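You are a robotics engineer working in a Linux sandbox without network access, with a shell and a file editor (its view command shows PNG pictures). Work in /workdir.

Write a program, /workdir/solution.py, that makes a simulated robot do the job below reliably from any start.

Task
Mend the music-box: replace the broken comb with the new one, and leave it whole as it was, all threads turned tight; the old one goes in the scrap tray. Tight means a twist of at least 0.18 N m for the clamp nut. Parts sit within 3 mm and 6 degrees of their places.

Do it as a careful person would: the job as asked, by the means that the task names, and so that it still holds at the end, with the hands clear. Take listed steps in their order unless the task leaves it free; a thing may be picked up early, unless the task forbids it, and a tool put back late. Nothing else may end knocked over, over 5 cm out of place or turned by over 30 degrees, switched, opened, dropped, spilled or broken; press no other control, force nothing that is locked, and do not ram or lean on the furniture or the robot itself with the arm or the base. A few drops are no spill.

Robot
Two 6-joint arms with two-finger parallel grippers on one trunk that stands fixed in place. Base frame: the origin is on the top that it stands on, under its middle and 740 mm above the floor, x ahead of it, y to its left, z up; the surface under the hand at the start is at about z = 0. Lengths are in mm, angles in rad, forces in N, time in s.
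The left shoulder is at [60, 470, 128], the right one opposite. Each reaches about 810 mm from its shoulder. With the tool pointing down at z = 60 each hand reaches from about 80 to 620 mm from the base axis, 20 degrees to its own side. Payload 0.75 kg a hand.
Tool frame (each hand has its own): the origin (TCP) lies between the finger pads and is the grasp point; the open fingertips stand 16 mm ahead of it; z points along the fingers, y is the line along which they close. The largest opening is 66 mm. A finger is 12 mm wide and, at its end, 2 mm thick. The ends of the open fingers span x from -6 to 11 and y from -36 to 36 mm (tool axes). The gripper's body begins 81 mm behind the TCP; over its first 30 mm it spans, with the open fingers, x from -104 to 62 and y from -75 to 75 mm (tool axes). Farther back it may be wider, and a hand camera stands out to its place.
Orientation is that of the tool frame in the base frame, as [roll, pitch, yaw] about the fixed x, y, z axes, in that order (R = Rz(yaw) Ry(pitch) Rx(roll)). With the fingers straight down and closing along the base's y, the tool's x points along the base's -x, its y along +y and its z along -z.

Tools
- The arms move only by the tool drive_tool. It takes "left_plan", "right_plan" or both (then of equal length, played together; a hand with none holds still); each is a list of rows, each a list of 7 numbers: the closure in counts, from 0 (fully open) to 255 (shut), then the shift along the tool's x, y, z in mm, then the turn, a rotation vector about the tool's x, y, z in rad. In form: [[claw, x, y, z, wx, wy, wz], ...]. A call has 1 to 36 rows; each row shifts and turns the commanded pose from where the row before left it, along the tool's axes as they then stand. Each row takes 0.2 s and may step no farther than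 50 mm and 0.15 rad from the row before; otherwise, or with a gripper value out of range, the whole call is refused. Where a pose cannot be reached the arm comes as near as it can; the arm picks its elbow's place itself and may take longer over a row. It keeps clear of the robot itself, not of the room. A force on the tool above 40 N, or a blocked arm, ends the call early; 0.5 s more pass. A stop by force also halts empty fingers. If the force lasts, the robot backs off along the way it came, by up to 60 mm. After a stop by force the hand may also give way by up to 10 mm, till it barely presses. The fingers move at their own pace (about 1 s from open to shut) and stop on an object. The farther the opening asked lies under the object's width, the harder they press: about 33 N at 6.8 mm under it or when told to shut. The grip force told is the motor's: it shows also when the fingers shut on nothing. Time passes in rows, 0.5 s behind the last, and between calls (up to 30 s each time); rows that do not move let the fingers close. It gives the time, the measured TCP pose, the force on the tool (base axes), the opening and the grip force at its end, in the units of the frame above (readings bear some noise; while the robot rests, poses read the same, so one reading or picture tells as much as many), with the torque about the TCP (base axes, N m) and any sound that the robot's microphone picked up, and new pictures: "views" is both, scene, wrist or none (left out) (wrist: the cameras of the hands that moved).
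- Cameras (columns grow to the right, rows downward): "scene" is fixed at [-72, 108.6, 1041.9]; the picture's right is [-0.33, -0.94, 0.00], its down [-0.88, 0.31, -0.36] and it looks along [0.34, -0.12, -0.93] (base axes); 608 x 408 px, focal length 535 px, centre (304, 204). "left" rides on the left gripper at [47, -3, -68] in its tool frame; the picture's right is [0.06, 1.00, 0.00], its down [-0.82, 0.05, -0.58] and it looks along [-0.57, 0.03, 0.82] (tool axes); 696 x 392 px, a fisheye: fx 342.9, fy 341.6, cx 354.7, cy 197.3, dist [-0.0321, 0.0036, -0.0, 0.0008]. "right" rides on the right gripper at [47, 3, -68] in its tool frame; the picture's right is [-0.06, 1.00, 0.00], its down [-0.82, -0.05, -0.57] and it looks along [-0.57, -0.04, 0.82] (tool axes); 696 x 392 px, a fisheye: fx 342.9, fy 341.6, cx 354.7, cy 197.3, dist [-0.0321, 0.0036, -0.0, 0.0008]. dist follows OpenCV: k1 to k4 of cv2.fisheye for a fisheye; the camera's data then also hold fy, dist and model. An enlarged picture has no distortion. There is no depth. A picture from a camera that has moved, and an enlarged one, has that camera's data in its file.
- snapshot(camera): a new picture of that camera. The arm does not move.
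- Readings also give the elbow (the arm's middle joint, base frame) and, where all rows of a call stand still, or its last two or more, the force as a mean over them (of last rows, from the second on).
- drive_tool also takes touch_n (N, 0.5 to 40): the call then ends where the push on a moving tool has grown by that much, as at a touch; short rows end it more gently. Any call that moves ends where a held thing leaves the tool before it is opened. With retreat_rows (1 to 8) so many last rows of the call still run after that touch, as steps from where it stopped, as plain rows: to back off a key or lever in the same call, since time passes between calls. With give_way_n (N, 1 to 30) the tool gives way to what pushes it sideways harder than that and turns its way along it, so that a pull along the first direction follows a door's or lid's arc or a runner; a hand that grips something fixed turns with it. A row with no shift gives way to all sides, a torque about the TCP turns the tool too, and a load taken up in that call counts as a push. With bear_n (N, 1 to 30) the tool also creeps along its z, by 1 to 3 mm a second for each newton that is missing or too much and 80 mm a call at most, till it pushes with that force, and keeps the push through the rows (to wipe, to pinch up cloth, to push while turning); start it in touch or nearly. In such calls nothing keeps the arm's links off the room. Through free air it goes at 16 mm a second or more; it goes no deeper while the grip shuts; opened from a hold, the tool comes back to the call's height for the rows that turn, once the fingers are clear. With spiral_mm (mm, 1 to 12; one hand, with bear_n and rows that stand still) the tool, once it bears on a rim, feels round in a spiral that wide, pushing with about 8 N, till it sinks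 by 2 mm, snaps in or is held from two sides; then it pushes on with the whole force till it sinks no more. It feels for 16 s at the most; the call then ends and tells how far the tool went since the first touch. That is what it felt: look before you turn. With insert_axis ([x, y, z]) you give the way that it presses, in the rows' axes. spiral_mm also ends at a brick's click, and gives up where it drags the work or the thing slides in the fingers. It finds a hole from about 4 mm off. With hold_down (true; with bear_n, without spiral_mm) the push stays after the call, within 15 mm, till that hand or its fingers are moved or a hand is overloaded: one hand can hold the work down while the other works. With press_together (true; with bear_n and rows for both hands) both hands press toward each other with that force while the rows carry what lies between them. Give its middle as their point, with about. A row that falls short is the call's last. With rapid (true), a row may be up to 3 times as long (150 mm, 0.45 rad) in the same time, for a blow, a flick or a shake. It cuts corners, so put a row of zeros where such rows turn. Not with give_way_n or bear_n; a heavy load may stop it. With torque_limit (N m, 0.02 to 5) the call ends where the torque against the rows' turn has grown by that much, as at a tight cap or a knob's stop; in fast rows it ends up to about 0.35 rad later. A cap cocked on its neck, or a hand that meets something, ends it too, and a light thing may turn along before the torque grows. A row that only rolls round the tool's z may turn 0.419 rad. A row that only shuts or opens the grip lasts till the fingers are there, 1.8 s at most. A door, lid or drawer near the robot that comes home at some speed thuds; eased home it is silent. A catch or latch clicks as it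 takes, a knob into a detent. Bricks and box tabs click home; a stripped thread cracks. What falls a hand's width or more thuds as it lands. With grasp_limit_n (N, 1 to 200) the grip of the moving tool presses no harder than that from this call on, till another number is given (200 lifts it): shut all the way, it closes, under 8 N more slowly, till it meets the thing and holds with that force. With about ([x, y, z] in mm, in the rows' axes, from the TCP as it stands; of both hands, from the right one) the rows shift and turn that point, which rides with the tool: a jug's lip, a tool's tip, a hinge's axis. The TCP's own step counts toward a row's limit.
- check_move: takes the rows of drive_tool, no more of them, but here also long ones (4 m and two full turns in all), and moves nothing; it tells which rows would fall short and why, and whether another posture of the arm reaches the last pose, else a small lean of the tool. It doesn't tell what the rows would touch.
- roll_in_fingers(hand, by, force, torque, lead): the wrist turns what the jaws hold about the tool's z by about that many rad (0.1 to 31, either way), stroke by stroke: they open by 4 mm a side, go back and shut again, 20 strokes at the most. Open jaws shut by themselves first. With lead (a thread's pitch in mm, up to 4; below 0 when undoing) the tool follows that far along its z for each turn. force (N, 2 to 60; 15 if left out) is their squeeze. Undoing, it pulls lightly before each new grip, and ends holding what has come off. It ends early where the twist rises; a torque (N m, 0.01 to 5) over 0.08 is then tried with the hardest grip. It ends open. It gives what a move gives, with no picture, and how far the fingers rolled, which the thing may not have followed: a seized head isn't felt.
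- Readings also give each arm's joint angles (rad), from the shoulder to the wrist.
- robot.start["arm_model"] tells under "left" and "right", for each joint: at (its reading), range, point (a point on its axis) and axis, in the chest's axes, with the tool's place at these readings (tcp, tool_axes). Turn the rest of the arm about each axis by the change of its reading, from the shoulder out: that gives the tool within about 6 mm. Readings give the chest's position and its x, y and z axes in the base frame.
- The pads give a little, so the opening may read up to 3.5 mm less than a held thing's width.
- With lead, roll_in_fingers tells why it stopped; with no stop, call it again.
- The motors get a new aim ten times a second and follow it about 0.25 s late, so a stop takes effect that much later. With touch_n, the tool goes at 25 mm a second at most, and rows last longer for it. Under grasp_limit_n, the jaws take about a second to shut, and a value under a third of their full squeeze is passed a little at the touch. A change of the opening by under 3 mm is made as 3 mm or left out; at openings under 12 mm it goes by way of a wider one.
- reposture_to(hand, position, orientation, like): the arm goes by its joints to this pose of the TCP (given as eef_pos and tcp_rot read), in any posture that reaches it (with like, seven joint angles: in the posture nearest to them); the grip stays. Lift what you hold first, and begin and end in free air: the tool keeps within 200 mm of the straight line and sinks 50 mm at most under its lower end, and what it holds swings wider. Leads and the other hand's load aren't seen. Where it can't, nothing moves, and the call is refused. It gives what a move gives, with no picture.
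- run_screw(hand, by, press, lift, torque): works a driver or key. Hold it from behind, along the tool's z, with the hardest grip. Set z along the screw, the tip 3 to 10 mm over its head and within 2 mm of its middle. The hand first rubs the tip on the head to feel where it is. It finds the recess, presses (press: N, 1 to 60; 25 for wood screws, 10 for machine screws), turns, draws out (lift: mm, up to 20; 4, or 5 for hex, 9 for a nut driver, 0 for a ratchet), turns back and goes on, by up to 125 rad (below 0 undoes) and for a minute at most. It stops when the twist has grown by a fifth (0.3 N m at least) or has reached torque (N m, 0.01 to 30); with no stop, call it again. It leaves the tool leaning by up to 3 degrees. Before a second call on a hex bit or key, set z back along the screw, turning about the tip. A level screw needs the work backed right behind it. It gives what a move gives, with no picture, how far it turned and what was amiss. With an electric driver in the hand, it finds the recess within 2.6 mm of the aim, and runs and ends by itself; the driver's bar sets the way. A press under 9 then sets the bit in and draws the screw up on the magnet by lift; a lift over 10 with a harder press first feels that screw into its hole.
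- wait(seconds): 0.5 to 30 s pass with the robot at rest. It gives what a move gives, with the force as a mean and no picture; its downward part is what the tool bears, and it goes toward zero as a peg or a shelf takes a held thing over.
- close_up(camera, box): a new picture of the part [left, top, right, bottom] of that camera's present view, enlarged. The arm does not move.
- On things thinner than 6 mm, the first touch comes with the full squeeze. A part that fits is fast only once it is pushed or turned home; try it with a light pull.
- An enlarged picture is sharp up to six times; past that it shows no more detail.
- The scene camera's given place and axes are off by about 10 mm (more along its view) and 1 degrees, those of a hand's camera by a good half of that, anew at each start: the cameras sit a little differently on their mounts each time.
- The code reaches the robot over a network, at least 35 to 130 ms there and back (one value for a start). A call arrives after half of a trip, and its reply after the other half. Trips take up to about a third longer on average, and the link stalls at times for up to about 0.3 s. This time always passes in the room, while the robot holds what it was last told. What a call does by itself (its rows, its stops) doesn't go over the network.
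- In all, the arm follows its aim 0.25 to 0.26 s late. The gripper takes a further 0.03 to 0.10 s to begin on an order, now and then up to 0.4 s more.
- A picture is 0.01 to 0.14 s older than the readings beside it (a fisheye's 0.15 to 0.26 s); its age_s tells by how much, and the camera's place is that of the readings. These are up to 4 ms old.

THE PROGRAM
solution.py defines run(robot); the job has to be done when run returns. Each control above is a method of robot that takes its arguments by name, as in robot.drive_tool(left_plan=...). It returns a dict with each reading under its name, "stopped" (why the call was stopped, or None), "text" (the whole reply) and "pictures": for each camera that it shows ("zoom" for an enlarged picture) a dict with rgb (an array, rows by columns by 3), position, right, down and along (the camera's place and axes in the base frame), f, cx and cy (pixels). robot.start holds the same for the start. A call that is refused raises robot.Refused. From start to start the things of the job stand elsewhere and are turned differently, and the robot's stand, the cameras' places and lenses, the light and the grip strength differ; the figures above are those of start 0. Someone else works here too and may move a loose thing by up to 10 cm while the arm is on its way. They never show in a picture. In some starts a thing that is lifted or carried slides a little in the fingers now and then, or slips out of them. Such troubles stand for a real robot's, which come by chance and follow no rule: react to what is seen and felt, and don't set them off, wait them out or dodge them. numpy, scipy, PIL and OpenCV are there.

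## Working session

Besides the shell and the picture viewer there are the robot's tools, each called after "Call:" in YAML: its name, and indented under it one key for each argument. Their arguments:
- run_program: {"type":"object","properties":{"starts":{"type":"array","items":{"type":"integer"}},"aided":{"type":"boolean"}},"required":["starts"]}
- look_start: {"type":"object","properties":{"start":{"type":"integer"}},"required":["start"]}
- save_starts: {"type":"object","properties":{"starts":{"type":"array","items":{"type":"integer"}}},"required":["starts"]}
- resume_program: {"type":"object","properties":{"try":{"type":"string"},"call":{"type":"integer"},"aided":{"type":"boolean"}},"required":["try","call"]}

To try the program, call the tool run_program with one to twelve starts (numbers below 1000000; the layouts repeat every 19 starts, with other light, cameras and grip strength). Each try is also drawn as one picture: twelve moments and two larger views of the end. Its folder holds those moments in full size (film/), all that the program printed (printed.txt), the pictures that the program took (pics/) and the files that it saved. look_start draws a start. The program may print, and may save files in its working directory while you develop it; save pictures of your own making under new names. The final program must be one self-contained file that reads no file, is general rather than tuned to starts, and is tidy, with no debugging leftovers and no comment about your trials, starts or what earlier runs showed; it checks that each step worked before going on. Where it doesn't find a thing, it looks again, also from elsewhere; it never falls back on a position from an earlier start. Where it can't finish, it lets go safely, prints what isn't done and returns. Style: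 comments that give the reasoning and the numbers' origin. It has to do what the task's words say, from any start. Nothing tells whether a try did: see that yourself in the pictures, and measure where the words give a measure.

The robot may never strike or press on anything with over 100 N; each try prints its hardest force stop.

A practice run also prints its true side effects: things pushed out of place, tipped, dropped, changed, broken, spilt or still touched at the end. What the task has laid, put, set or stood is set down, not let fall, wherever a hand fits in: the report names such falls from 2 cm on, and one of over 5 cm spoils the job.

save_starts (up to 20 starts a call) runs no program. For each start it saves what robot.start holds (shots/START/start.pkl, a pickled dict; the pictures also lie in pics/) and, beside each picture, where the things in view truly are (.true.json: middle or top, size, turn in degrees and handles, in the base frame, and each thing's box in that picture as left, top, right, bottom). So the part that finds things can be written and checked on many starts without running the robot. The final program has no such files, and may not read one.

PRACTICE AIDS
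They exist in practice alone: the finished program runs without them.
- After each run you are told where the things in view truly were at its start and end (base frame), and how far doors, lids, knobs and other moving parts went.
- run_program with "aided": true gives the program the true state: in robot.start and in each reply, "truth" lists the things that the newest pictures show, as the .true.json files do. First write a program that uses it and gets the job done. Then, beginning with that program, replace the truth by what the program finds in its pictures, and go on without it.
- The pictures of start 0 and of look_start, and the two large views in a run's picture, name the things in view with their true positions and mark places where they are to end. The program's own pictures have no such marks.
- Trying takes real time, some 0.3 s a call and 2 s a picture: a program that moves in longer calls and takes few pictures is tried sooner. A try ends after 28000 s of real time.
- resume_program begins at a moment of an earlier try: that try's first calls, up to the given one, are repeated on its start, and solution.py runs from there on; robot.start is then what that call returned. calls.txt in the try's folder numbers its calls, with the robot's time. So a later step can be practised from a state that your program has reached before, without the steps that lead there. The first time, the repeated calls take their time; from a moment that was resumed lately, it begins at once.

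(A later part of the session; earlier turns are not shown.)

```bash
cd /workdir && cat src/40_hand.py src/50_sight.py
```

```text
# ---------------------------------------------------------------- the arms

OPENING = 66.0
ROLL_LIMIT, BEND_LIMIT = 3.05, 2.17
SHOULDER_HEIGHT = 113.0
# The readings list seven joints, of which the third is a blank.
JOINTS = [0, 1, 3, 4, 5, 6]
# The joints stick within 5 to 14 mrad of their aim, the last one has play besides. Those that stand still while the
# hand goes down are shaken loose before a fine move, by these shares of a swing that dies away.
SHAKE = np.array([0.8, 0, 0, 1, 0, 1.7])
# How far each joint trails its aim while it moves (rad), from stepping it to and fro.
DRAG = np.array([0.0022, 0.012, 0.008, 0.0035, 0.005, 0.0015])
# A wall may stand this close beside a shoulder.
ELBOW_ROOM = 105.0


class Hand:
    """An arm with its gripper and camera. It takes and gives true poses, and allows for the readings' error."""

    def __init__(self, robot, side, readings):
        self.robot, self.side, self.readings = robot, side, readings
        self.sign = 1 if side == 'left' else -1
        arm = readings['arm_model'][side]
        chest = pose(np.transpose(readings['chest axes']), readings['chest position'])
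        self.joint_zero = np.array(arm['at'])[JOINTS]
        self.joint_points = apply(chest, arm['point'])[JOINTS]
        self.joint_axes = unit(np.array(arm['axis']) @ chest[:3, :3].T)[JOINTS]
        self.shoulder = self.joint_points[0, :2]
        self.resting, self.posture = downward([360, self.shoulder[1], 250], math.pi), self.reading('joint angles')
        # The camera's place on the gripper as the robot's description gives it; calibrate() refines it.
        s = self.sign
        axes = np.column_stack([[0.06 * s, 0.9982, 0], [-0.817, 0.049 * s, -0.5745], [-0.5735, 0.035 * s, 0.8185]])
        self.mount = pose(Rotation.from_matrix(axes).as_matrix(), [47, -2.8 * s, -68.1])
        self.error_turn, self.error_shift = np.eye(3), np.zeros(3)
        self.claw = 255 * (1 - self.gap / OPENING)
        self.anchored_at, self.calibrated = None, False
        # Where the arm has been told to be, and how far each joint trails that.
        self.aim, self.lag = self.read, np.zeros(6)

    def reading(self, name):
        return np.array(self.readings[f'{self.side}_{name}'])

    @property
    def gap(self):
        return float(self.reading('finger_gap'))

    @property
    def read(self):
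        return pose(Rotation.from_euler('xyz', self.reading('tcp_rot')).as_matrix(), self.reading('eef_pos'))

    def bearing(self, point):
        away = np.asarray(point)[:2] - self.shoulder
        return math.atan2(away[1], away[0])

    def distance(self, point):
        return np.linalg.norm(np.asarray(point)[:2] - self.shoulder)

    def error_at(self, point):
        """The readings' error sits mostly in the wrist, so it swings round the shoulder with the arm."""
        swing = turn([0, 0, self.bearing(point)])
        return swing @ self.error_turn @ swing.T, swing @ self.error_shift

    @property
    def tool(self):
        read = self.read
        rot, pos = self.error_at(read[:3, 3])
        return pose(rot @ read[:3, :3], read[:3, 3] + pos)

    place = tool

    def as_read(self, target):
        point = target[:3, 3]
        for _ in range(3):
            rot, pos = self.error_at(point)
            point = target[:3, 3] - pos
        return pose(rot.T @ target[:3, :3], point)

    def anchor(self, seen, known):
        """Learns the readings' error from a thing that shows at one pose and is known to be at another."""
        true, read = known @ inverse(seen) @ self.tool, self.read
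        swing = turn([0, 0, self.bearing(read[:3, 3])])
        self.error_turn = swing.T @ true[:3, :3] @ read[:3, :3].T @ swing
        self.error_shift = swing.T @ (true[:3, 3] - read[:3, 3])
        self.anchored_at = read

    def doubt(self):
        """How far the tool may be from where it is thought to be (mm, rad): this grows with the way since the last anchor."""
        if self.anchored_at is None:
            return 12.0, 0.06
        way = as_twist(inverse(self.anchored_at) @ self.read)
        way = np.linalg.norm(way[:3]) + 60 * np.linalg.norm(way[3:])
        return min(0.8 + 0.04 * way, 8.0), min(0.008 + 0.00015 * way, 0.035)

    def roll_for(self, target):
        """The last joint's angle at a downward pose: 0 with the camera on the shoulder's side."""
        return wrap(heading_of(target) - self.bearing(target[:3, 3]) - math.pi)

    def links(self, read):
        """The upper arm and the forearm at a pose, as vectors. Both are 303 mm long, and end 185 mm behind the TCP."""
        reach = apply(read, [0, 0, -185]) - [*self.shoulder, SHOULDER_HEIGHT]
        up = unit(np.cross(np.cross(reach, [0, 0, 1]), reach)) * math.sqrt(max(303 ** 2 - reach @ reach / 4, 0))
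        return reach / 2 + up, reach / 2 - up

    def limits(self, read, spare=1.0):
        """How near a pose is to each of the arm's limits, and the way off it. 1 is at the limit, less some room to spare.

        The links are 85 mm thick. The elbow's room comes last.
        """
        upper, fore = self.links(read)
        wrist, body = upper + fore, apply(read, [-25, 0, -100])
        out, distance, span = unit(wrist[:2]), np.hypot(*wrist[:2]), np.linalg.norm(wrist)
        bend = math.acos(np.clip(unit(fore) @ read[:3, 2], -1, 1))
        # By check_move the gripper meets the arm's foot 125 mm from the shoulder, or 175 mm when it stands across, and
        # the trunk, a post on the base axis, when the middle of its body is 100 mm from there.
        nearest = 127 + 13 * spare + min(70 * abs(math.sin(self.roll_for(read))), 50)
        # A nearly straight arm reads its joints' friction as 20 N and more.
        return [(span / (602 - 14 * spare), -out), (bend / (BEND_LIMIT - 0.1 * spare), -out), (nearest / distance, out),
                ((100 + 3 * spare) / np.hypot(*body[:2]), unit(body[:2])),
                ((85 - upper[:2] @ out) * abs(out[1]) / ELBOW_ROOM, out)]

    def within_reach(self, target):
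        """The nearest pose that the arm reaches. Above the work it also keeps its elbow in."""
        read = self.as_read(target)
        for _ in range(100):
            share, way = max(self.limits(read)[:None if target[2, 3] > 110 else -1], key=lambda limit: limit[0])
            if share <= 1:
                break
            read, target = shift(*3 * way) @ read, shift(*3 * way) @ target
        return target

    def strain(self, target, spare=1.0):
        """Under 1 if the arm can work at and over a pose; the less, the easier. With no spare it can just get there."""
        read = self.as_read(target)
        *shares, elbow = (share for share, _ in self.limits(shift(z=15 + 25 * spare) @ read, spare))
        # A hand that leans across its arm has to roll farther, or less far, than an upright one.
        roll, (x, y, _) = self.roll_for(read), self.links(read)[1] @ read[:3, :3]
        roll = max(abs(roll), abs(roll + wrap(math.atan2(-y, -x) - roll)))
        return max(*shares, min(elbow, 0.98), roll / (ROLL_LIMIT - 0.03 - 0.22 * spare))

    def jacobian(self):
        """How the tool shifts and turns (base axes) with each joint."""
        link, columns = np.eye(4), []
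        changes = self.reading('joint angles')[JOINTS] - self.joint_zero
        for point, axis, change in zip(self.joint_points, self.joint_axes, changes):
            along = link[:3, :3] @ axis
            columns.append(np.r_[np.cross(along, self.read[:3, 3] - apply(link, point)), along])
            link = link @ shift(*point) @ pose(turn(axis * change)) @ shift(*-point)
        return np.transpose(columns)

    def call(self, control, **arguments):
        reply = getattr(self.robot, control)(**arguments)
        self.readings.update(reply)
        if reply.get('stopped') or 'bear_n' in arguments:
            # These set the aim back to where the arm is.
            self.aim, self.lag = self.read, np.zeros(6)
        return reply

    def play(self, rows, **options):
        for row in rows:
            self.aim = self.aim @ twist(row[1:])
        return self.call('drive_tool', **{f'{self.side}_plan': rows}, **options)['stopped']

    def rows(self, poses, step, turn_step):
        """Rows of drive_tool that lead from the present reading through these poses, also given as read."""
        rows, here = [], self.read
        for there in poses:
            whole = inverse(here) @ there
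            rotation = turn_vector(whole)
            n = max(1, math.ceil(max(np.linalg.norm(whole[:3, 3]) / step, np.linalg.norm(rotation) / turn_step)))
            rows += [[round(self.claw), *map(float, turn(-rotation * k / n) @ whole[:3, 3] / n), *map(float, rotation / n)]
                     for k in range(n)]
            here = there
        return rows

    def drive(self, poses, step=30.0, turn_step=0.12, **options):
        """Goes through poses given as read. Returns why it was stopped, or None."""
        start, rows = self.read, self.rows(poses, step, turn_step)
        for first in range(0, len(rows), 36):
            stopped = self.play(rows[first:first + 36], **options)
            if stopped:
                return stopped
        for here, there in zip([start] + poses, poses):
            self.lag = np.clip(self.lag + self.joint_change(here, there), -DRAG, DRAG)
        return None

    def glide(self, poses, *steps):
        """A move through free air. Where it ends, the joints trail their aim by their drag alone."""
        stopped = self.drive(poses, *steps)
        self.aim = self.with_joints(self.read, self.lag)
        return stopped

    def relax(self):
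        """Takes back what the arm was told and has not done. It then neither pushes nor creeps on."""
        self.drive([self.read @ inverse(self.aim) @ self.read])
        self.lag = np.zeros(6)

    def joint_change(self, here, there):
        return np.linalg.solve(self.jacobian(), np.r_[there[:3, 3] - here[:3, 3], turn_vector(there[:3, :3] @ here[:3, :3].T)])

    def with_joints(self, place, change):
        motion = self.jacobian() @ change
        return pose(turn(motion[3:]) @ place[:3, :3], place[:3, 3] + motion[:3])

    def creep(self, target, share=1.0, **options):
        """A short straight move. Joints that turn back are first led through their drag, or the hand would stray by 4 mm."""
        start, end = self.read, self.as_read(target)
        change = self.joint_change(start, end)
        lead = np.where(np.abs(change) > 0.0015, share * (DRAG * np.sign(change) - self.lag), 0)
        return self.drive([self.with_joints(start, lead), self.with_joints(end, lead)], **options)

    def nudge(self, x=0.0, y=0.0, z=0.0, **options):
        return self.drive([shift(x, y, z) @ self.read], **options)

    def way_to(self, target):
        """Poses along a long straight move. The hand rolls the way that keeps its last joint in range."""
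        start = self.tool
        roll = self.roll_for(self.as_read(target)) - self.roll_for(self.read)

        def heading_at(k):
            return roll * k + wrap(self.bearing((1 - k) * start[:3, 3] + k * target[:3, 3]) - self.bearing(start[:3, 3]))
        lean = turn_vector(turn([0, 0, -heading_at(1)]) @ target[:3, :3] @ start[:3, :3].T)
        n = max(1, math.ceil(max(abs(heading_at(1)) / 0.11, apart(target, start) / 20)))
        return [pose(turn([0, 0, heading_at(k)]) @ turn(lean * k) @ start[:3, :3], (1 - k) * start[:3, 3] + k * target[:3, 3])
                for k in np.arange(n + 1) / n]

    def approach(self, target, gain=1.0):
        """A fine move in free air, good to about half a millimetre: comes down on the target from 16 mm above."""
        end = self.read @ twist(gain * as_twist(inverse(self.read) @ self.as_read(target)))
        heights = (16, 16, 13, 10, 7.5, 5.5, 4, 2.5, 1.5, 0.5)
        swings = np.geomspace(0.026, 0.007, len(heights)) * (-1) ** np.arange(len(heights))
        path = [shift(z=z) @ self.with_joints(end, a * SHAKE) for z, a in zip(heights, swings)]
        return self.glide(path + [end])

    def roll(self, angle, rise=0.0, step=0.4, **options):
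        """Turns about the fingers' axis, anticlockwise as seen from above."""
        n = max(1, math.ceil(abs(angle) / step))
        return self.play([[round(self.claw), 0, 0, -rise / n, 0, 0, -angle / n]] * n, **options)

    def unwind(self):
        """Takes an arm that has got stuck against one of its limits back to its rest, by its joints."""
        angles = Rotation.from_matrix(self.resting[:3, :3]).as_euler('xyz')
        self.call('reposture_to', hand=self.side, position=self.resting[:3, 3].tolist(), orientation=angles.tolist(),
                  like=self.posture.tolist())
        self.aim, self.lag = self.read, np.zeros(6)

    def feel_down(self):
        """Bears lightly on what is under the load and feels round in a spiral till it sinks."""
        self.play([[round(self.claw), 0, 0, 0, 0, 0, 0]] * 2, bear_n=4, spiral_mm=3)

    def open_to(self, gap, **options):
        self.claw = 255 * (1 - gap / OPENING)
        self.drive([self.read], **options)

    def look(self):
        """A new picture from the hand's camera. Pictures come 0.2 s late, so the arm settles first."""
        self.call('wait', seconds=0.5)
        return View(self.call('snapshot', camera=self.side)['pictures'][self.side], self.tool @ self.mount)

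    def without_fingers(self, view):
        view = view.copy()
        for sign in (-1, 1):
            a, b, c, d, e = view.seen(self.tool, finger_corners(self.gap, sign))
            # From their roots the fingers run on to the picture's side and bottom.
            far = view.picture['cx'] + sign * 400
            view.cover(np.array([a, b, c, d, e, 3 * e - 2 * d, [far, 500], [far, a[1] - 8], a + [sign * 40, -8]]), 3)
        return view

    def calibrate(self):
        """Finds where the camera sits from the outline of the fingers at two openings."""
        sightings = []
        for gap in (24.0, 50.0):
            self.open_to(gap)
            view, edges = View(self.look().picture, np.eye(4)), finger_edges(self.gap).moved(inverse(self.mount))
            sightings.append((view, lambda eye, edges=edges: edges))
        # Cameras sit off by about 3 mm across their view, 7 mm along it and a third of a degree.
        starts = search(*sightings[-1], np.eye(4), lattice((12, 12, 21), (1.5, 1.5, 3)), span=5)
        best = best_of(fit(sightings, np.eye(4), [3, 3, 7] + [0.006] * 3, start=start) for _, start in starts)
        if best.share > 0.6:
            self.mount, self.calibrated = self.mount @ inverse(best.place), True


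# ---------------------------------------------------------------- keeping track of the things

class Trouble(Exception):
    """A step did not work out."""


# The part of the table that the arms serve, as its middle and its reach along x and y.
TABLE_MIDDLE, TABLE_REACH = np.array([260.0, 0.0, 0.0]), (260, 520)
# Right fits find 60 to 95 % of a thing's edges, wrong ones under half. Glare and shade can cost a right one more,
# so less will do where the thing shows just where it was expected.
SURE, LIKELY = 0.55, 0.4
WIDE = (8, 6, 4, 3, 2, 1.5)


def laid_flat(place, height):
    return flat(*place[:2, 3], heading_of(place), height)


def facing_as_before(thing, place):
    """A flat nut looks the same all round, and the bar from both ends. They keep the heading nearest to their last."""
    turned = wrap(heading_of(thing.place) - heading_of(place))
    if not thing.swing:
        return place @ flat(0, 0, turned)
    return place @ flat(0, 0, math.pi) if isinstance(thing, Bar) and abs(turned) > math.pi / 2 else place


class World:
    """What is known of the things, and the ways to look at them."""

    def __init__(self, robot):
        readings = dict(robot.start)
        self.hands = [Hand(robot, side, readings) for side in ('left', 'right')]
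        self.box, self.tray = Box(), Tray()
        self.old, self.new = Comb('broken comb', 'rust', LESS_RED | DARKER), Comb('new comb', 'steel', WARMER | DARKER)
        self.bar, self.nuts = Bar(), [Nut(-1), Nut(1)]
        self.things = [self.box, self.tray, self.old, self.new, self.bar, *self.nuts]
        for part in (self.old, self.bar, *self.nuts):
            part.give(self.box, part.seat)
        # Where each hand last saw the box.
        self.box_for = {}

    def model(self, thing):
        return model_of(thing, self.things)

    def load(self, hand):
        return next((thing for thing in self.things if thing.holder is hand), None)

    def check_hold(self, hand):
        part = self.load(hand)
        if part and hand.gap < part.width - 6:
            part.give(None)
            part.lost_by = hand
            raise Trouble(f'the {part.name} has slipped out of the {hand.side} hand')

    def sweep(self, view, thing, centre, reach, headings, step, doubt):
        """Fits of a thing at the likeliest places in a wide area, best first."""
        sightings = [(view, self.model(thing))]
        starts = scan(*sightings[0], centre, reach, headings, step, most=6)
        # A wrist that is tilted against its readings shows a tall thing askew, so edges are also sought farther off.
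        fits = [best_of(fit(sightings, start, doubt, first + WIDE) for first in ((), (16, 12))) for _, start in starts]
        return sorted(fits, key=lambda f: -f.score)

    def without_others(self, view, thing):
        """Masks the other things on the table, whose many edges could pass for this one's."""
        for other in self.things:
            if other is not thing and other.known and other.holder is None:
                view = view.without(other.place, other.bulk)
        return view

    def may_be(self, view, thing, fitted):
        """The round feet of the trunk and the arms could pass for a nut, and so could the leaflet's pictures, beyond the work."""
        at = fitted.place[:3, 3]
        return (fitted.score > LIKELY and thing.has_its_colour(view, fitted.place)
                and np.hypot(*at[:2]) > 60 and min(hand.distance(at) for hand in self.hands) > 110 and at[0] < 470)

    def hints(self, thing):
        """Where on the table the scene camera may be showing a thing, best first. These places are some 20 mm off."""
        view = self.without_others(View(self.hands[0].call('snapshot', camera='scene')['pictures']['scene']), thing)
        fits = []
        for posture in thing.postures:
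            thing.lie(posture)
            headings = np.radians(range(0, 360 if thing.swing else 1, max(thing.stride, 6)))
            fits += self.sweep(view, thing, TABLE_MIDDLE, TABLE_REACH, headings, 3.0, [20, 20, 8, 0.015, 0.015, 0.1])
        places = []
        for f in sorted(fits, key=lambda f: -f.score):
            if self.may_be(view, thing, f) and all(apart(f.place, other) > 15 for other in places):
                places.append(laid_flat(f.place, 0))
        return places

    def fit_around(self, view, thing, guess, doubt, reach, pivot=(0, 0, 0)):
        """The best fit from the last known place, or from the likeliest places within reach of it."""
        reaches = WIDE
        if isinstance(thing, Nut) and np.linalg.norm(view.eye(thing.place)) < 130:
            # This close a nut's knurls are 3 px deep, and its rim is their mean.
            view, reaches = view.copy().smooth(2.0), (8, 6, 5, 5)
        sightings = [(view, self.model(thing))]
        step = max(1.0, max(reach) / 6)
        starts = [start for _, start in search(*sightings[0], thing.place, lattice(reach, [step] * 3), span=2.5, most=2)]
        return best_of(fit(sightings, guess, doubt, reaches, start, pivot) for start in [thing.place, *starts])

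    def fit_leaning(self, view, comb):
        """In a picture, a comb's lean and its distance easily pass for each other. So fits are begun at several of each."""
        last, back = comb.local, shift(0, COMB_HOLE_Y, COMB_BACK[5])
        middle = comb.place @ back
        sight = unit((middle - view.camera)[:3, 3])
        fits = []
        for depth, lean in itertools.product((-10, 0, 10, 20), (0, -0.35)):
            comb.place = shift(*depth * sight) @ laid_flat(middle, middle[2, 3]) @ twist([0, 0, 0, lean, 0, 0]) @ inverse(back)
            # What the box hides of it is worked out anew for the second, finer fit.
            for reaches in (WIDE, WIDE[3:]):
                fitted = fit([(view, self.model(comb))], comb.place, [5, 5, 5, 0.1, 0.1, 0.05], reaches)
                comb.place = fitted.place
            fits.append(fitted)
        comb.local = last
        return best_of(fits)

    def look(self, hand):
        """A picture from a hand's camera, with the fingers and their load masked. Measures how the load sits in them."""
        whole = hand.look()
        view, part = hand.without_fingers(whole), self.load(hand)
        if part is None:
            return view
        self.check_hold(hand)
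        # A nut stands out in front of the fingers.
        shown = whole if isinstance(part, Nut) else view
        guess, pivot = hand.tool @ part.as_gripped, apply(inverse(part.local), [0, 0, TIP - 5])
        best = self.fit_around(shown, part, guess, part.play, (0, 0, 0), pivot)
        if best.score < SURE + 0.1:
            slid = self.fit_around(shown, part, part.place, part.play + part.slide, (6, 6, 6), pivot)
            if slid.score > max(best.score + 0.1, LIKELY):
                best, part.as_gripped = slid, inverse(hand.tool) @ slid.place
        self.note(hand, 'held', part, best)
        part.shows = best.score > LIKELY
        if part.shows:
            part.place = best.place
        return view.without(part.place, [shrunk(block, -1.5) for block in part.blocks])

    def see(self, hand, thing):
        """Measures where a thing is in a new picture from that hand. Tells whether it was found."""
        view = self.look(hand)
        if thing.holder is None:
            return self.see_standing(hand, thing, view)
        return self.see_standing(hand, thing.holder, view) and self.see_resting(thing, view)

    def see_resting(self, part, view):
        """Fits a part on the box or in the tray."""
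        level = tilt_of(part.local) < 0.01
        if part.on_studs and tilt_of(part.local) < 0.1:
            # The studs leave it half a millimetre of play, but it may be stuck anywhere up their length.
            tilt = 0.002 if isinstance(part, Nut) else 0.03
            guess = self.box.place @ shift(z=part.raised) @ part.seat
            best = self.fit_around(view, part, guess, [0.3, 0.3, 4, tilt, tilt, 0.007], (0, 0, 12))
        else:
            doubt = [3, 3, 0.1, 0.002, 0.002, 0.05] if level else [3, 3, 2, 0.04, 0.04, 0.05]
            best = self.fit_around(view, part, part.place, doubt, (12, 12, 0))
            if isinstance(part, Comb) and not level:
                other = self.fit_leaning(view, part)
                best = other if other.score > best.score + 0.03 and other.count > best.count + 4 else best
        self.note(part.holder.seen_by, 'part', part, best)
        if best.score < LIKELY:
            return False
        height = part.local[2, 3]
        part.place = facing_as_before(part, best.place)
        if part.seated or level and not part.on_studs:
            part.local = laid_flat(part.local, part.seat[2, 3] if part.seated else height)
        return True

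    def see_standing(self, hand, thing, view):
        """Fits a thing on the table, first where it is expected and then all round there.

        It stands level and at a known height, which tells the readings' error in tilt and height.
        """
        if thing is self.box and thing.seen_by and hand in self.box_for and apart(self.box_for[hand], thing.place) < 35:
            # The two arms' readings disagree by up to 25 mm, so each hand goes by its own last sighting.
            thing.place = self.box_for[hand]
        guess = thing.place
        far, askew = hand.doubt()
        if isinstance(thing, Nut):
            # It is too small to tell a tilt.
            askew = 0.004
        best, needed = Fit(guess), SURE
        if hand.anchored_at is not None:
            pivot = apply(inverse(guess), hand.tool[:3, 3])
            doubt = [far] * 3 + [askew, askew, askew + (0.05 if thing.posture == 1 else 0.01)]
            best = self.fit_around(view, thing, guess, doubt, [2 * far, 2 * far, far], pivot)
            if thing.seen_by is hand and np.linalg.norm(apply(best.place, pivot) - hand.tool[:3, 3]) < 2 * far:
                needed = LIKELY
        if best.score < SURE + 0.1 or thing.seen_by is not hand:
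            wide = self.sweep(view, thing, guess[:3, 3], 130, thing.headings(), 3.0, [20, 20, 12, askew, askew, 0.1])[0]
            # A corner or two can be fitted in many ways, so it takes a good part of a thing to show that it has moved.
            part_seen = wide.count / len(self.model(thing)(view.eye(wide.place)))
            if wide.score > max(best.score + 0.03, SURE) and wide.score * part_seen > 0.22:
                best = wide
        self.note(hand, 'see', thing, best)
        # Its long edges alone fit anywhere along the box.
        if best.score < needed or tilt_of(best.place) > 0.2 or thing is self.box and best.spread[:3].max() > 2.5:
            return False
        seen = facing_as_before(thing, best.place)
        rot, turned = levelling(seen), wrap(heading_of(guess) - heading_of(seen))
        if hand.anchored_at is None and abs(turned) < 0.15:
            # The scene camera's headings are good to a degree or two, better than those of a wrist.
            rot = turn([0, 0, turned]) @ rot
        tcp = hand.tool[:3, 3]
        known = shift(*tcp) @ pose(rot) @ shift(*-tcp) @ seen
        if abs(known[2, 3] - guess[2, 3]) > 2 * far + 6:
            return False
        known[2, 3] = guess[2, 3]
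        hand.anchor(seen, known)
        view.camera = hand.tool @ hand.mount
        thing.place, thing.seen_by = known, hand
        if thing is self.box:
            self.box_for[hand] = known
        return True
```

```bash
cd /workdir && sed -n 1,330p src/60_handling.py
```

```text
# ---------------------------------------------------------------- getting about, taking and putting

# From this height of the TCP a hand's camera takes in most of the box.
OVERVIEW = 200.0
ASIDES = ((0, 0), (0, 70), (0, -70), (-70, 0))
# The corners of the fingertips when they are open for a part.
TIP_SPOTS = np.array([[x, y, TIP] for x in (-8, 12) for y in (-24, 0, 24)], float)
# The lowest corners of the gripper's body.
BODY_SPOTS = np.array([[x, y, -81] for x in (-104, -20, 62) for y in (-75, 0, 75)], float)


def underside(part, pitch=20.0):
    """Points on a part's lower faces, that far apart at the most."""
    def spread(a, b):
        return np.linspace(a, b, math.ceil((b - a) / pitch) + 1)
    return np.array([[x, y, block[4]] for block in part.blocks for x in spread(*block[:2]) for y in spread(*block[2:4])])


def stud_points(height):
    return np.array([[end * STUD_X, STUD_Y, height] for end in (-1, 1)])


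def open_fingers(width):
    """Points on the fingers when they are open for a part of that width."""
    root, tip = FINGER[0], FINGER[1]
    levels = [(k, *(tip + k * (root - tip))[1:]) for k in (0, 0.15, 0.3, 0.46, 0.6, 1)]
    return np.array([[x, side * (width / 2 + 5.5 + y), z] for k, back, z in levels
                     for x in (-2 - 12 * k, 3, 9 + 6 * k) for y in (0, back) for side in (-1, 1)])


class Handling(World):
    """The moves that every step is made of."""

    # Room under a hand on its way: this allows for the arm's sag and for a comb that droops.
    clearance = 18.0

    def obstacles(self, points, but):
        """For each block of the other things: the height of its top, and how far the points are beside it (or within it)."""
        for thing in self.things:
            if thing is not but and thing.known:
                x, y, _ = apply(inverse(thing.place), points).T
                for x0, x1, y0, y1, _, top in thing.bulk:
                    dx, dy = np.maximum(x0 - x, x - x1), np.maximum(y0 - y, y - y1)
                    beside = np.where((dx > 0) & (dy > 0), np.hypot(dx, dy), np.maximum(dx, dy))
                    yield apply(thing.place, np.column_stack([x.clip(x0, x1), y.clip(y0, y1), 0 * x + top]))[:, 2], beside

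    def floor_under(self, points, but=None, margin=30.0):
        """The height of what stands under or near each point. The margin covers the readings' error."""
        tops = (top * (beside < margin) for top, beside in self.obstacles(points, but))
        return functools.reduce(np.maximum, tops, np.zeros(len(points)))

    def room(self, part, grip):
        """How much room the open fingers have round a part, up to 5 mm."""
        points = apply(part.tool_at(grip), np.concatenate([open_fingers(part.width_at(grip)), BODY_SPOTS]))
        # A part that seems to end just over the table in truth stands on it.
        lowest = apply(part.place, underside(part))[:, 2].min()
        if points[:, 2].min() < (lowest if lowest < 10 else 0) - 1:
            return -20.0
        return min(5.0, *(np.maximum(beside, 3 * (points[:, 2] - top + 1)).min() for top, beside in self.obstacles(points, part)))

    def travel(self, hand, target):
        """Goes to a pose, with the other hand out of the way."""
        for other in self.hands:
            if other is not hand:
                self.rest(other)
        self.go(hand, target)

    def go(self, hand, target):
        """Goes to a pose over whatever lies between. A load is carried slowly and no higher than it must be."""
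        part = self.load(hand)
        spots = np.concatenate([TIP_SPOTS, BODY_SPOTS] + ([apply(part.local, underside(part))] if part else []))
        target = hand.within_reach(target)
        way = [hand.tool, *map(hand.within_reach, hand.way_to(target)[1:])]
        ends = way[0][2, 3], target[2, 3]
        heights = []
        for place in way:
            points = apply(place, spots)
            needed = place[2, 3] + (self.floor_under(points, part) + self.clearance - points[:, 2]).max()
            heights.append(max(needed, max(ends) if part is None else min(ends)))
        heights = [max(heights[max(k - 1, 0):k + 2]) for k in range(len(way))]
        way = [shift(z=z - place[2, 3]) @ place for z, place in zip(heights, way)] + [target]
        way = [hand.as_read(hand.within_reach(place)) for place in (way if part else way[:-2:2] + way[-2:])]
        stopped = hand.glide(way, *((21.0, 0.115) if part else (45.0, 0.14)))
        self.check_hold(hand)
        if stopped:
            # Whatever it met, it gets off it upward and keeps higher from now on.
            self.clearance += 10
            hand.nudge(z=40, step=8)
            raise Trouble(f'the {hand.side} arm was stopped on its way')
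        if np.linalg.norm((hand.read - way[-1])[:3, 3]) > 30:
            if part is None and hand.tool[2, 3] > 130:
                hand.unwind()
            raise Trouble(f'the {hand.side} arm has not got to the end of its way')

    def rest(self, hand):
        """Takes a hand out to its own side, clear of the other arm and of the scene camera's view."""
        if np.linalg.norm((hand.read - hand.resting)[:3, 3]) > 40:
            self.go(hand, hand.resting)

    def hover_over(self, hand, point, heading, aside=(0, 0), height=OVERVIEW):
        """The fingers leave the view clear from under the camera to 80 mm behind the TCP."""
        if np.hypot(*point[:2]) < 130:
            heading = math.atan2(point[1], point[0])
        target = shift(*aside) @ downward([*point[:2], height], heading) @ shift(25)
        # It keeps in front of the trunk and off the leaflet.
        target[0, 3] = np.clip(target[0, 3], 40, 400)
        target[:2, 3] *= max(1, 150 / np.hypot(*target[:2, 3]))
        self.travel(hand, target)

    def find(self, hand, thing):
        """Sees a thing from where the hand is, or else from above and from round about."""
        if self.see(hand, thing):
            return
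        heading = heading_of(hand.tool)
        # Seen along its length, the box only tells where it is by its end.
        along = 100 * math.cos(heading - heading_of(thing.place)) * (thing is self.box)
        for aside in ASIDES:
            self.hover_over(hand, apply(thing.place, [along, 0, 0]), heading, aside)
            if self.see(hand, thing):
                return
        thing.lost_by = hand
        raise Trouble(f'the {thing.name} is not where it was')

    def lookouts(self, thing):
        """Takes a hand to one place after another from where a thing may show, and gives that hand and the place.

        First comes where the thing last was, then where the scene camera hints at it, and then the whole table.
        """
        if thing.lost_by:
            hand, last = thing.lost_by, laid_flat(thing.place, 0)
            hand.open_to(OPENING)
            heading = heading_of(hand.tool)
            for aside in ASIDES:
                self.hover_over(hand, last[:3, 3], heading, aside)
                yield hand, last
        for hand in self.hands:
            self.rest(hand)
        hints = self.hints(thing)[:3]
        everywhere = [flat(x, y, math.pi / 2) for y in (-400, -250, -100, 100, 250, 400) for x in (220, 400)]
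        for guess, aside in [(hint, aside) for aside in ASIDES[:3] for hint in hints] + [(spot, (0, 0)) for spot in everywhere]:
            hand = min(self.hands, key=lambda h: h.distance(guess[:3, 3]))
            # The picture is widest across the camera's side.
            tools = [guess @ downward([0, 0, 0], end * math.pi / 2) for end in (-1, 1)]
            across = min(tools, key=lambda tool: abs(hand.roll_for(tool)))
            self.hover_over(hand, guess[:3, 3], heading_of(across), aside)
            yield hand, guess

    def locate(self, thing):
        """Finds a thing that stands on the table."""
        last = thing.local
        for hand, guess in self.lookouts(thing):
            thing.local, thing.seen_by = guess, None
            if self.see_standing(hand, thing, self.without_others(self.look(hand), thing)):
                thing.lost_by = None
                return
            thing.local = last
        raise Trouble(f'the {thing.name} is nowhere to be seen')

    def retrieve(self, part):
        """Finds a part that has got away. What looks like it from above is then looked at from close by."""
        part.give(None)
        part.seen_by, tried = None, []
        for hand, last in self.lookouts(part):
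            found = self.fallen(hand, part, last[:3, 3], 120, 2.0, tried)
            if found:
                middle = found[2][:3, 3]
                tried.append(found[2])
                height = max(middle[2] + (70 if isinstance(part, Nut) else 110), self.floor_under(middle[None], part, 60)[0] + 45)
                self.hover_over(hand, middle, heading_of(hand.tool), height=height)
                close = self.fallen(hand, part, middle, 20, 1.0)
                # Nothing else looks this much like a comb, and from close by it may not all be in the picture.
                if not (isinstance(part, Comb) and found[0] > 0.7) or close and close[0] > found[0] - 0.15:
                    found = close
            if found and found[0] > part.convincing:
                self.settle(part, *found[1:])
                part.seen_by, part.lost_by = hand, None
                return
        raise Trouble(f'the {part.name} is nowhere to be seen')

    def fallen(self, hand, part, point, reach, step, but=()):
        """The likeliest way in which a part lies near a point, by a new picture: its score, posture and place, or None."""
        view = self.look(hand)
        near = [thing for thing in (self.box, self.tray) if np.linalg.norm(thing.place[:2, 3] - point[:2]) < 260]
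        any(self.see_standing(hand, thing, view) for thing in near)
        for other in self.things:
            if other is not part and other.known and type(other) is type(part):
                view = view.without(other.place, other.blocks)
        found = []
        for posture in part.postures:
            part.lie(posture)
            # The bar stays on its edge only on the table, and plumb.
            plumb = posture and isinstance(part, Bar)
            doubt = [10, 10, 2, 0.01, 0.01, 0.1] if plumb else [10, 10, 8] + [0.2 if isinstance(part, Comb) else 0.1] * 3
            for height in (2, 25, 45, 62) if self.box in near and not plumb else (2,):
                fits = self.sweep(view, part, np.r_[point[:2], height], reach, part.headings(), step, doubt)
                if posture == 1 and isinstance(part, Nut):
                    # Seen edge on, a nut's two sides are easily mixed up.
                    fits += [fit([(view, self.model(part))], f.place @ flat(0, 0, math.pi), doubt, WIDE) for f in fits[:2]]
                # Of two fits that are as good, the one that leans less is the likelier.
                found += [(f.score - 0.2 * tilt_of(f.place), posture, f.place) for f in fits if self.may_be(view, part, f)
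                          and self.can_lie(part, f.place) and all(apart(f.place, other) > 15 for other in but)]
        found.sort(key=lambda f: -f[0])
        self.note(hand, 'fallen', part, found)
        return found[0] if found else None

    def lies_free(self, part, place):
        return not self.floor_under(apply(place, underside(part, 5)), part, 4).any()

    def can_lie(self, part, place):
        """Whether a part at this place is neither in the air nor within something, and has something to lean on if it leans."""
        points = apply(place, underside(part, 5))
        over = points[:, 2] - self.floor_under(points, part, 1)
        return over.min() < 15 and np.median(over) > -15 and tilt_of(place) < (0.25 if self.lies_free(part, place) else 0.9)

    def settle(self, part, posture, place):
        """Works out what a part that was seen at this place lies on."""
        part.lie(posture)
        place = facing_as_before(part, place)
        floors = self.floor_under(apply(place, underside(part, 5)), part, 1)
        height = floors[floors < place[2, 3] + 6].max(initial=0)
        # A tilt shows the less well, the narrower the part is.
        unseen = np.maximum(0.07, 1.7 / underside(part)[:, :2].max(0))
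        level = np.linalg.norm(place[2, :2] / unseen) < 1 and abs(place[2, 3] - height) < 6
        if level and not height or self.lies_free(part, place):
            part.give(None, laid_flat(place, 0))
        else:
            holder = min((self.box, self.tray), key=lambda thing: apart(thing.place, place) - 50 * (thing is self.box))
            part.give(holder, inverse(holder.place) @ (laid_flat(place, height) if level else place))

    def line_up(self, hand, thing, aim, miss, rounds=6):
        """Takes the hand to aim(), looking at the thing after each move, till miss() is under 1 or the rounds are up."""
        for _ in range(12):
            self.find(hand, thing)
            target = aim()
            if hand.strain(target, 0) > 1.01:
                raise Trouble(f"the {thing.name} is out of the {hand.side} hand's reach")
            off = as_twist(inverse(target) @ hand.tool)
            if np.linalg.norm(off[:2]) > 20 or abs(off[2]) > 50 or abs(off[5]) > 0.2:
                self.travel(hand, shift(z=30) @ target)
                continue
            rounds -= 1
            # The demands ease as the rounds go by.
            if miss(off) < 1 + 0.1 * (5 - rounds) or rounds < 0:
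                return
            # Each approach scatters anew, so a small error is only made up in part.
            hand.approach(target, 1.0 if np.linalg.norm(off[:3]) > 3 else 0.7)
        raise Trouble(f'the {hand.side} hand does not get to the {thing.name}')

    def reach_for(self, hand, part, grip):
        """Puts the open fingers round a part."""
        part.width = part.width_at(grip)
        hand.open_to(part.width + 11)
        first_look = part.tool_at(grip)
        if part.on_studs and not isinstance(part, Nut):
            # The first look is from over the box's end.
            first_look = first_look @ shift(120 - abs(grip[0, 3]))
        if apart(first_look, hand.tool) > 40 or part.holder is None:
            height = OVERVIEW if part.holder else 100 if isinstance(part, Nut) else 150
            self.travel(hand, shift(z=height - first_look[2, 3]) @ first_look)
        # A comb's ledge is come at from outside.
        outside = shift(6 if isinstance(part, Comb) else 0)
        askew = 0.3 if not part.swing else 0.06 if isinstance(part, Nut) else 0.015
        self.line_up(hand, part, lambda: shift(z=15) @ part.tool_at(grip) @ outside,
                     lambda off: np.abs(off / [1.5, 1.0, 4, 0.02, 0.02, askew]).max())
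        if isinstance(part, Comb):
            self.nestle(hand, part, grip)
            return
        for gain in (1.0, 0.6):
            high = (hand.tool - part.tool_at(grip))[2, 3]
            if high > 1.2 and hand.nudge(z=-gain * high, step=3, touch_n=10.0):
                hand.nudge(z=2)
                break
        for _ in range(2 * (isinstance(part, Nut) and not part.posture and not part.on_studs)):
            # The pads end 3 mm behind the TCP. A nut that is held near there tips in them, and then misses its thread.
            if not -1.8 < (inverse(part.tool_at(grip)) @ hand.tool)[0, 3] < 0.9:
                hand.creep(part.tool_at(grip) @ shift(-0.3), 0.7, step=2)
        self.note(hand, 'down', part, as_twist(inverse(part.tool_at(grip)) @ hand.tool))

    def nestle(self, hand, comb, grip):
        """Slides a finger's flank up to the teeth's plate.

        The tips stay off the table: touching, they would jam. Coming in too high, the flank would ride up on the plate.
        """
        stopped = hand.creep(comb.place @ grip @ shift(5, 0, -1.5), step=3)
        for attempt in range(8):
            if stopped:
                raise Trouble(f'the fingers have met something beside the {comb.name}')
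            if not self.see(hand, comb):
                raise Trouble(f'the {comb.name} does not show between the fingers')
            off = as_twist(inverse(comb.place @ grip) @ hand.tool)
            self.note(hand, 'nestle', comb, off)
            good = off[0] < 0.7 and abs(off[1]) < 2.2 and (-1.3 if off[0] > -0.4 else -0.7) < off[2] < 1.1
            if attempt and good or attempt == 7:
                return
            target = comb.place @ grip @ shift(-0.5 if off[0] < 0 else -1.2, off[1] / 2, 0.2)
            # Small corrections would overshoot, if the joints were led through the whole of their drag.
            stopped = hand.creep(target, 0.7 if attempt else 1.0, step=2)

    def shut_on(self, hand, part, grip):
        """Grips a part, and measures how it sits in the fingers."""
        hand.open_to(0)
        gap = hand.gap
        # On a comb's ledge the jaws read within 0.7 mm, unless a finger has jammed.
        if abs(gap - part.width) > (0.85 if isinstance(part, Comb) else 2.5):
            self.let_go(hand, part)
            part.lost_by = None if part.on_studs else hand
            raise Trouble(f'the jaws shut to {gap:.1f} mm on the {part.name}')
        # A part that is pushed against the studs would jam on them.
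        hand.relax()
        part.give(hand)
        if isinstance(part, Nut):
            # The jaws centre a nut and square it up.
            part.local = shift(z=part.local[2, 3] - inverse(grip)[2, 3]) @ inverse(grip)
        part.as_gripped = part.local
        self.look(hand)

    def take(self, hand, part, grip):
        """Picks a part up, clear of what is round it. A comb that hangs badly is put back while it is still low."""
        part.failed.append((hand, grip))
        self.reach_for(hand, part, grip)
        holder, place, on_studs, seated = part.holder, part.place, part.on_studs, part.seated
        self.shut_on(hand, part, grip)
        if isinstance(part, Nut):
            # One that a finger has tipped up can be clamped askew, and would spring out of the jaws later.
            askew = not part.shows and not part.posture and tilt_of(place) < 0.1
        else:
            # Wrenched round by over 1.3 degrees, a comb binds on the studs.
            askew = isinstance(part, Comb) and on_studs and abs(turn_vector(part.local @ grip)[2]) > 0.023
```

```bash
cd /workdir && sed -n 330,630p src/60_handling.py
```

```text
            askew = isinstance(part, Comb) and on_studs and abs(turn_vector(part.local @ grip)[2]) > 0.023
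        # That is not seen for sure, so a third try goes ahead anyway.
        if askew and len(part.failed) < 3:
            part.give(holder)
            part.place, part.lost_by = place, None if on_studs else hand
            self.let_go(hand, part)
            raise Trouble(f'the {part.name} is not square in the fingers')
        wedged = isinstance(part, Comb) and self.is_wedged(part)
        if wedged:
            self.draw_out(hand, part)
        elif not seated and not isinstance(part, Nut):
            self.unhook(hand, part)
        self.lift(hand, 12)
        self.look(hand)
        # A comb that is well pinched hangs within a degree or two.
        if isinstance(part, Comb) and not wedged and np.abs(turn_vector(part.local @ grip)[1:]).max() > 0.05:
            self.set_down(hand, place, holder)
            part.lost_by = hand if tilt_of(place) > 0.07 else None
            raise Trouble(f'the {part.name} does not hang well in the fingers')
        # Its far end may droop or hang on a stud, so each stage is measured.
        for _ in range(5):
            points = apply(part.place, underside(part, 5))
            wanted = 12 + (self.floor_under(points, part, 10) - points[:, 2]).max()
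            if wanted < 4:
                break
            self.lift(hand, min(wanted, 26))
            self.look(hand)
        part.failed.clear()

    def is_wedged(self, comb):
        """Whether a comb has slid off the bed with its teeth under the cylinder."""
        x, y, z = apply(inverse(self.box.place) @ comb.place, [0, COMB_TEETH[3], COMB_TEETH[5]])
        facing = abs(wrap(heading_of(comb.place) - heading_of(self.box.place))) < 0.4
        return facing and abs(x) < 100 and 22 < y < 48 and z < 42

    def draw_out(self, hand, comb):
        """A wedged comb has a stud behind it. It is raised like a ladder, with its teeth sliding back on the plate.
        At 40 degrees its back is level with the stud's tip, and it can be drawn out over that."""
        start, ends = inverse(self.box.place) @ comb.place, [[0, COMB_BACK[2], 0], [0, *COMB_TEETH[3:5]]]
        for more in np.linspace(0, 0.7 - tilt_of(start), 5)[1:]:
            raised = start @ twist([0, 0, 0, -more, 0, 0])
            rear, tip = apply(start, ends) - apply(raised, ends)
            hand.creep(self.box.place @ shift(0, rear[1] + 0.5, tip[2] + 6 * more) @ raised @ inverse(comb.local), 0.7, step=2)
            self.see(hand, self.box)
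            self.note(hand, 'ladder', comb, np.r_[apply(inverse(self.box.place) @ comb.place, ends).ravel(), tilt_of(comb.place)])
        hand.creep(comb.place @ shift(0, -20, 4) @ inverse(comb.local), step=2)
        self.check_hold(hand)

    def unhook(self, hand, part):
        """A long part that has fallen with a hole on a stud is cocked, and binds there: a straight pull would lift the box.
        So it is levelled about that hole, with no point of it going down, and eased up the stud."""
        for _ in range(6):
            holes = apply(part.place @ inverse(part.seat), stud_points(part.seat[2, 3]))
            studs = apply(self.box.place, stud_points(STUD_TOP))
            hooked = [hole for hole in holes for stud in studs if np.linalg.norm((hole - stud)[:2]) < 6 and hole[2] < stud[2] + 2]
            self.note(hand, 'unhook', part, np.r_[apply(inverse(self.box.place), holes).ravel(), tilt_of(part.place) * 57.3])
            if not hooked:
                return
            level = shift(*hooked[0]) @ pose(levelling(part.place)) @ shift(*-hooked[0]) @ part.place
            rise = (apply(part.place, underside(part)) - apply(level, underside(part)))[:, 2].max()
            hand.creep(shift(z=rise) @ level @ inverse(part.local), step=2, turn_step=0.02)
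            self.lift(hand, 6)
            self.see(hand, self.box)

    def lift(self, hand, height):
        hand.creep(shift(z=height) @ hand.tool, step=2.5)
        self.check_hold(hand)

    def let_go(self, hand, part):
        """Opens the jaws and takes them up and away."""
        clear = hand.tool @ shift(2 if isinstance(part, Comb) else 0)
        hand.open_to(part.width + 12)
        # An arm that was pushing sideways strays once it is free, and a finger would drag the part up. So it rises by stages.
        for rise in (1.5, 4, 7):
            self.note(hand, 'let go', part, (inverse(clear) @ hand.tool)[:3, 3])
            hand.creep(clear @ shift(z=-rise), 0.7, step=3)
        hand.nudge(z=26, step=9)
        self.note(hand, 'gone', part, (inverse(clear) @ hand.tool)[:3, 3])

    def foot(self, hand):
        """The height of the load's underside where the fingers hold it."""
        part = self.load(hand)
        return apply(part.place, apply(inverse(part.local), [0, 0, TIP]) * [1, 1, 0])[2]

    def lower(self, hand, height, highest):
        """Goes down till the load's foot is at that height, or meets something.

        The joints' friction can pass for a touch. So one that comes above the highest likely height has to come thrice.
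        """
        early = 0
        for _ in range(5):
            way = self.foot(hand) - height
            if way < 0.6:
                break
            # 6 N lie just over what the joints' friction adds to the reading during a steady descent.
            stopped = hand.nudge(z=-way, step=1.0, touch_n=6.0)
            self.check_hold(hand)
            early += bool(stopped)
            if stopped and (self.foot(hand) < highest or early == 3):
                break

    def set_down(self, hand, place, holder=None):
        """Lowers the load from just above onto its place, and lets go."""
        part = self.load(hand)
        self.lower(hand, place[2, 3] - 15, place[2, 3] + 5)
        self.note(hand, 'set down', part, np.array([self.foot(hand) - place[2, 3]]))
        lies = laid_flat(part.place, place[2, 3])
        part.give(holder)
        part.place, part.seen_by = lies, hand
        self.let_go(hand, part)

    def ways(self, part, places):
        """The hands and grips that serve a part at all these places, easiest first."""
        options = [(max(hand.strain(place @ grip) for place in places), hand, grip) for hand in self.hands for grip in part.grips]
        return [(hand, grip) for strain, hand, grip in sorted(options, key=lambda option: option[0]) if strain < 1]

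    def ways_out(self, part):
        """The hands and grips that can take a part from where it lies. Room for the fingers counts more than ease,
        and one that has failed thrice makes way for the others."""
        options = [(hand.strain(part.tool_at(grip)), self.room(part, grip), hand, grip)
                   for hand in self.hands for grip in part.holds() if hand.strain(part.tool_at(grip), 0) < 1]
        options.sort(key=lambda o: o[0] + (o[0] > 1) - o[1] / 5 + 1.5 * (part.misses(*o[2:]) // 3))
        return [(hand, grip) for _, room, hand, grip in options if room > options[0][1] - 2]

    def is_bare(self, points, but, margin):
        """Whether a hand can work low over these points. The trunk, the arms' feet and the leaflet stand round the table."""
        return (np.hypot(*points[:, :2].T).min() > 110 and points[:, 0].max() < 420 and np.abs(points[:, 1]).max() < 540
                and min(hand.distance(point) for hand in self.hands for point in points) > 130
                and np.all(self.floor_under(points, but, margin) <= np.maximum(points[:, 2] - 15, 0)))

    def free_spot(self, part, ways, suits=None):
        """The nearest suitable spot on the bare table to which one of these ways can take a part, with that hand and grip."""
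        now = part.place
        spots = [flat(x, y, heading_of(now) + turned) for x in range(10, 331, 20) for y in range(-440, 441, 20)
                 for turned in np.radians(range(-180, 180, 20))]
        spots.sort(key=lambda spot: apart(spot, now) + 60 * abs(wrap(heading_of(spot) - heading_of(now))))
        outline = np.concatenate([underside(part), *(apply(grip, TIP_SPOTS) for grip in part.grips)])
        for margin, ease, ahead in ((40, 0.92, 315), (25, 0.97, 315), (10, 1.02, 340)):
            for spot in spots:
                points, tcps = apply(spot, outline), apply(spot, [grip[:3, 3] for grip in part.grips])
                # The gripper reaches 105 mm from the TCP, and must keep off the trunk, the arms' feet and the leaflet.
                if np.hypot(*tcps[:, :2].T).min() < 175 or tcps[:, 0].max() > ahead or points[:, 0].max() > ahead + 35:
                    continue
                if min(hand.distance(tcp) for hand in self.hands for tcp in tcps) < 200:
                    continue
                if self.floor_under(points, part, margin).any():
                    continue
                able = next(((hand, grip) for hand, grip in ways if hand.strain(spot @ grip) < ease), None)
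                if able and (suits is None or suits(spot, ease)):
                    return spot, *able
        raise Trouble(f'there is no room to put the {part.name} down')

    def put_at(self, hand, spot):
        part = self.load(hand)
        self.travel(hand, shift(z=22) @ spot @ inverse(part.local))
        self.set_down(hand, spot)
        if isinstance(part, Nut):
            # It may have toppled.
            part.lost_by = hand
            self.retrieve(part)
        else:
            self.find(hand, part)

    def shift_to(self, part, suits):
        spot, hand, grip = self.free_spot(part, self.ways_out(part), suits)
        self.take(hand, part, grip)
        self.put_at(hand, spot)

    def lay_aside(self, part, onward):
        """Puts a part on the table, at a spot from which it can be taken to one of the onward places."""
        self.shift_to(part, lambda spot, ease: any(
            hand.strain(spot @ grip) < ease for place in onward for hand, grip in self.ways(part, [spot, place])))

    def turner(self, nut, spot, ease=1.0):
        """The hand that has reach and room to give a nut at this spot a quarter turn, or None.

        The hand slants across its arm. Slanting along it, the wrist would straighten and flip over.
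        """
        first = spot @ nut.turning_grip()
        tools = [first, first @ twist([0, 0, 0, 0, -math.pi / 2, 0])]
        if self.is_bare(np.concatenate([apply(tool, BODY_SPOTS) for tool in tools]), nut, 15):
            for hand in self.hands:
                if 0.9 < abs(hand.roll_for(first)) < 2.0 and max(map(hand.strain, tools)) < ease:
                    return hand
        return None

    def stand_up(self, nut):
        """Turns a fallen nut upright on the table, a quarter turn at a time."""
        for _ in range(6):
            if not nut.posture:
                return
            if nut.posture == 2 and nut.holder is None:
                # On its face it can be taken from any side.
                nut.local = max((nut.local @ flat(0, 0, turned) for turned in np.radians(range(0, 360, 20))),
                                key=lambda spot: self.turner(nut, spot) is not None)
            hand = nut.holder is None and self.turner(nut, nut.place)
            if not hand:
                self.shift_to(nut, lambda spot, ease: self.turner(nut, spot, ease - 0.05))
                continue
            spot, shape = nut.place, nut.shape
            self.take(hand, nut, nut.turning_grip())
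            nut.lie(nut.posture - 1)
            nut.local = nut.as_gripped = nut.local @ shape @ inverse(nut.shape)
            self.put_at(hand, spot)
        raise Trouble(f'the {nut.name} does not stand upright')

    def freer_side(self, part):
        """Which way along its own y a long part has more room."""
        def crowding(side):
            return self.floor_under(apply(part.place, underside(part) + [0, 18 * side, 0]), part, 5).sum()
        return min((-1, 1), key=crowding)

    def push(self, hand, part, way):
        """Moves the fingertips by a shift along a part's axes, and looks where that has left the part."""
        # Sideways, the joints' friction alone can read as over 15 N.
        hand.creep(shift(*part.place[:3, :3] @ way) @ hand.tool, step=2.5, touch_n=28.0)
        hand.nudge(z=30, step=6)
        part.lost_by = hand
        self.retrieve(part)

    def tip_over(self, bar):
        """Lays the bar flat when it stands on its edge: the shut fingertips bear on its top and draw it to the freer side."""
        hand, side = bar.seen_by, self.freer_side(bar)
        # The fingertips' middle is 3 mm ahead of the TCP.
        tools = [bar.place @ downward([0, 2 * side, BAR_ON_EDGE[5] + TIP], end * math.pi / 2) @ shift(-3) for end in (-1, 1)]
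        tool = min(tools, key=hand.strain)
        hand.open_to(0)
        self.travel(hand, shift(z=30) @ tool)
        hand.approach(shift(z=10) @ tool)
        hand.nudge(z=-20, step=1.0, touch_n=6.0)
        # Once its top has gone 8 mm, it falls by itself.
        self.push(hand, bar, [0, 20 * side, -2])

    def has_room(self, part, moved):
        """Whether a hand could freely take a part, once that has been moved this way."""
        return any(hand.strain(part.place @ moved @ grip, 0.5) < 1 and self.room(part, moved @ grip) > 4
                   for hand in self.hands for grip in part.holds())

    def shove(self, part):
        """Slides a long part clear of what it lies tight against, by the shortest way: the shut fingertips push at one end."""
        side = self.freer_side(part)
        y = part.grips[0][1, 3] + 5 * side
        for way, end, hand in itertools.product(range(30, 181, 30), (-1, 1), self.hands):
            start, moved = end_grip(end, 71, y, TIP + 3), shift(-end * way)
            lane = apply(part.place, [[end * x, y, 0] for x in range(71, -60 - way, -10)])
            if (np.hypot(*lane[:, :2].T).min() > 70 and not self.floor_under(lane, part, 8).any() and self.has_room(part, moved)
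                    and max(hand.strain(part.place @ tool, 0.5) for tool in (start, moved @ start)) < 1):
                break
        else:
            return
        hand.open_to(32)
        self.travel(hand, shift(z=130) @ part.place @ start)
        self.line_up(hand, part, lambda: shift(z=28) @ part.place @ start, lambda off: np.abs(off[:3]).max() / 2.5)
        hand.open_to(0)
        hand.creep(part.place @ start, step=2, touch_n=10.0)
        # The first 15 mm go in coming up to the end, which then swings out a little.
        self.push(hand, part, [-end * (way + 15), 0.1 * way * side, 0])

    def bring(self, part, places):
        """Takes a part in a hand and grip that serve for one of these places; if none does, by way of the table."""
        def options():
            if not part.swing:
                part.local = part.local @ flat(0, 0, heading_of(places[0]) - heading_of(part.place))
            least = min(-1, max(self.room(part, grip) for grip in part.holds()) - 1)
            return [(hand, grip, place) for place in places for hand, grip in self.ways(part, [part.place, place])
                    if self.room(part, grip) > least and part.misses(hand, grip) < 3]
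        if part.posture:
            raise Trouble(f'the {part.name} does not lie flat')
        for _ in range(3):
            if part.holder is None and not isinstance(part, Nut) and not self.has_room(part, np.eye(4)):
                self.shove(part)
        if not options() or isinstance(part, Nut) and tilt_of(part.local) > 0.1:
            self.lay_aside(part, places)
        if not options() or part.posture:
            raise Trouble(f'the {part.name} cannot be taken as it lies')
        hand, grip, place = min(options(), key=lambda o: max(o[0].strain(o[2] @ o[1]), o[0].strain(part.place @ o[1])))
        self.take(hand, part, grip)
        return hand, grip, place

    def free_hands(self):
        """Sets down what a hand still holds, and gets empty fingers clear of what they were at."""
        for hand in self.hands:
            part = self.load(hand)
            if part:
                grip = inverse(part.local)
                self.put_at(hand, self.free_spot(part, [(hand, grip)])[0])
            elif hand.tool[2, 3] < 120:
                hand.open_to(36)
                hand.nudge(z=30, step=6)

    def recover(self):
        self.free_hands()
        for thing in self.things:
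            if thing.lost_by:
                (self.retrieve if isinstance(thing, Part) else self.locate)(thing)
        if self.bar.posture:
            self.tip_over(self.bar)
```

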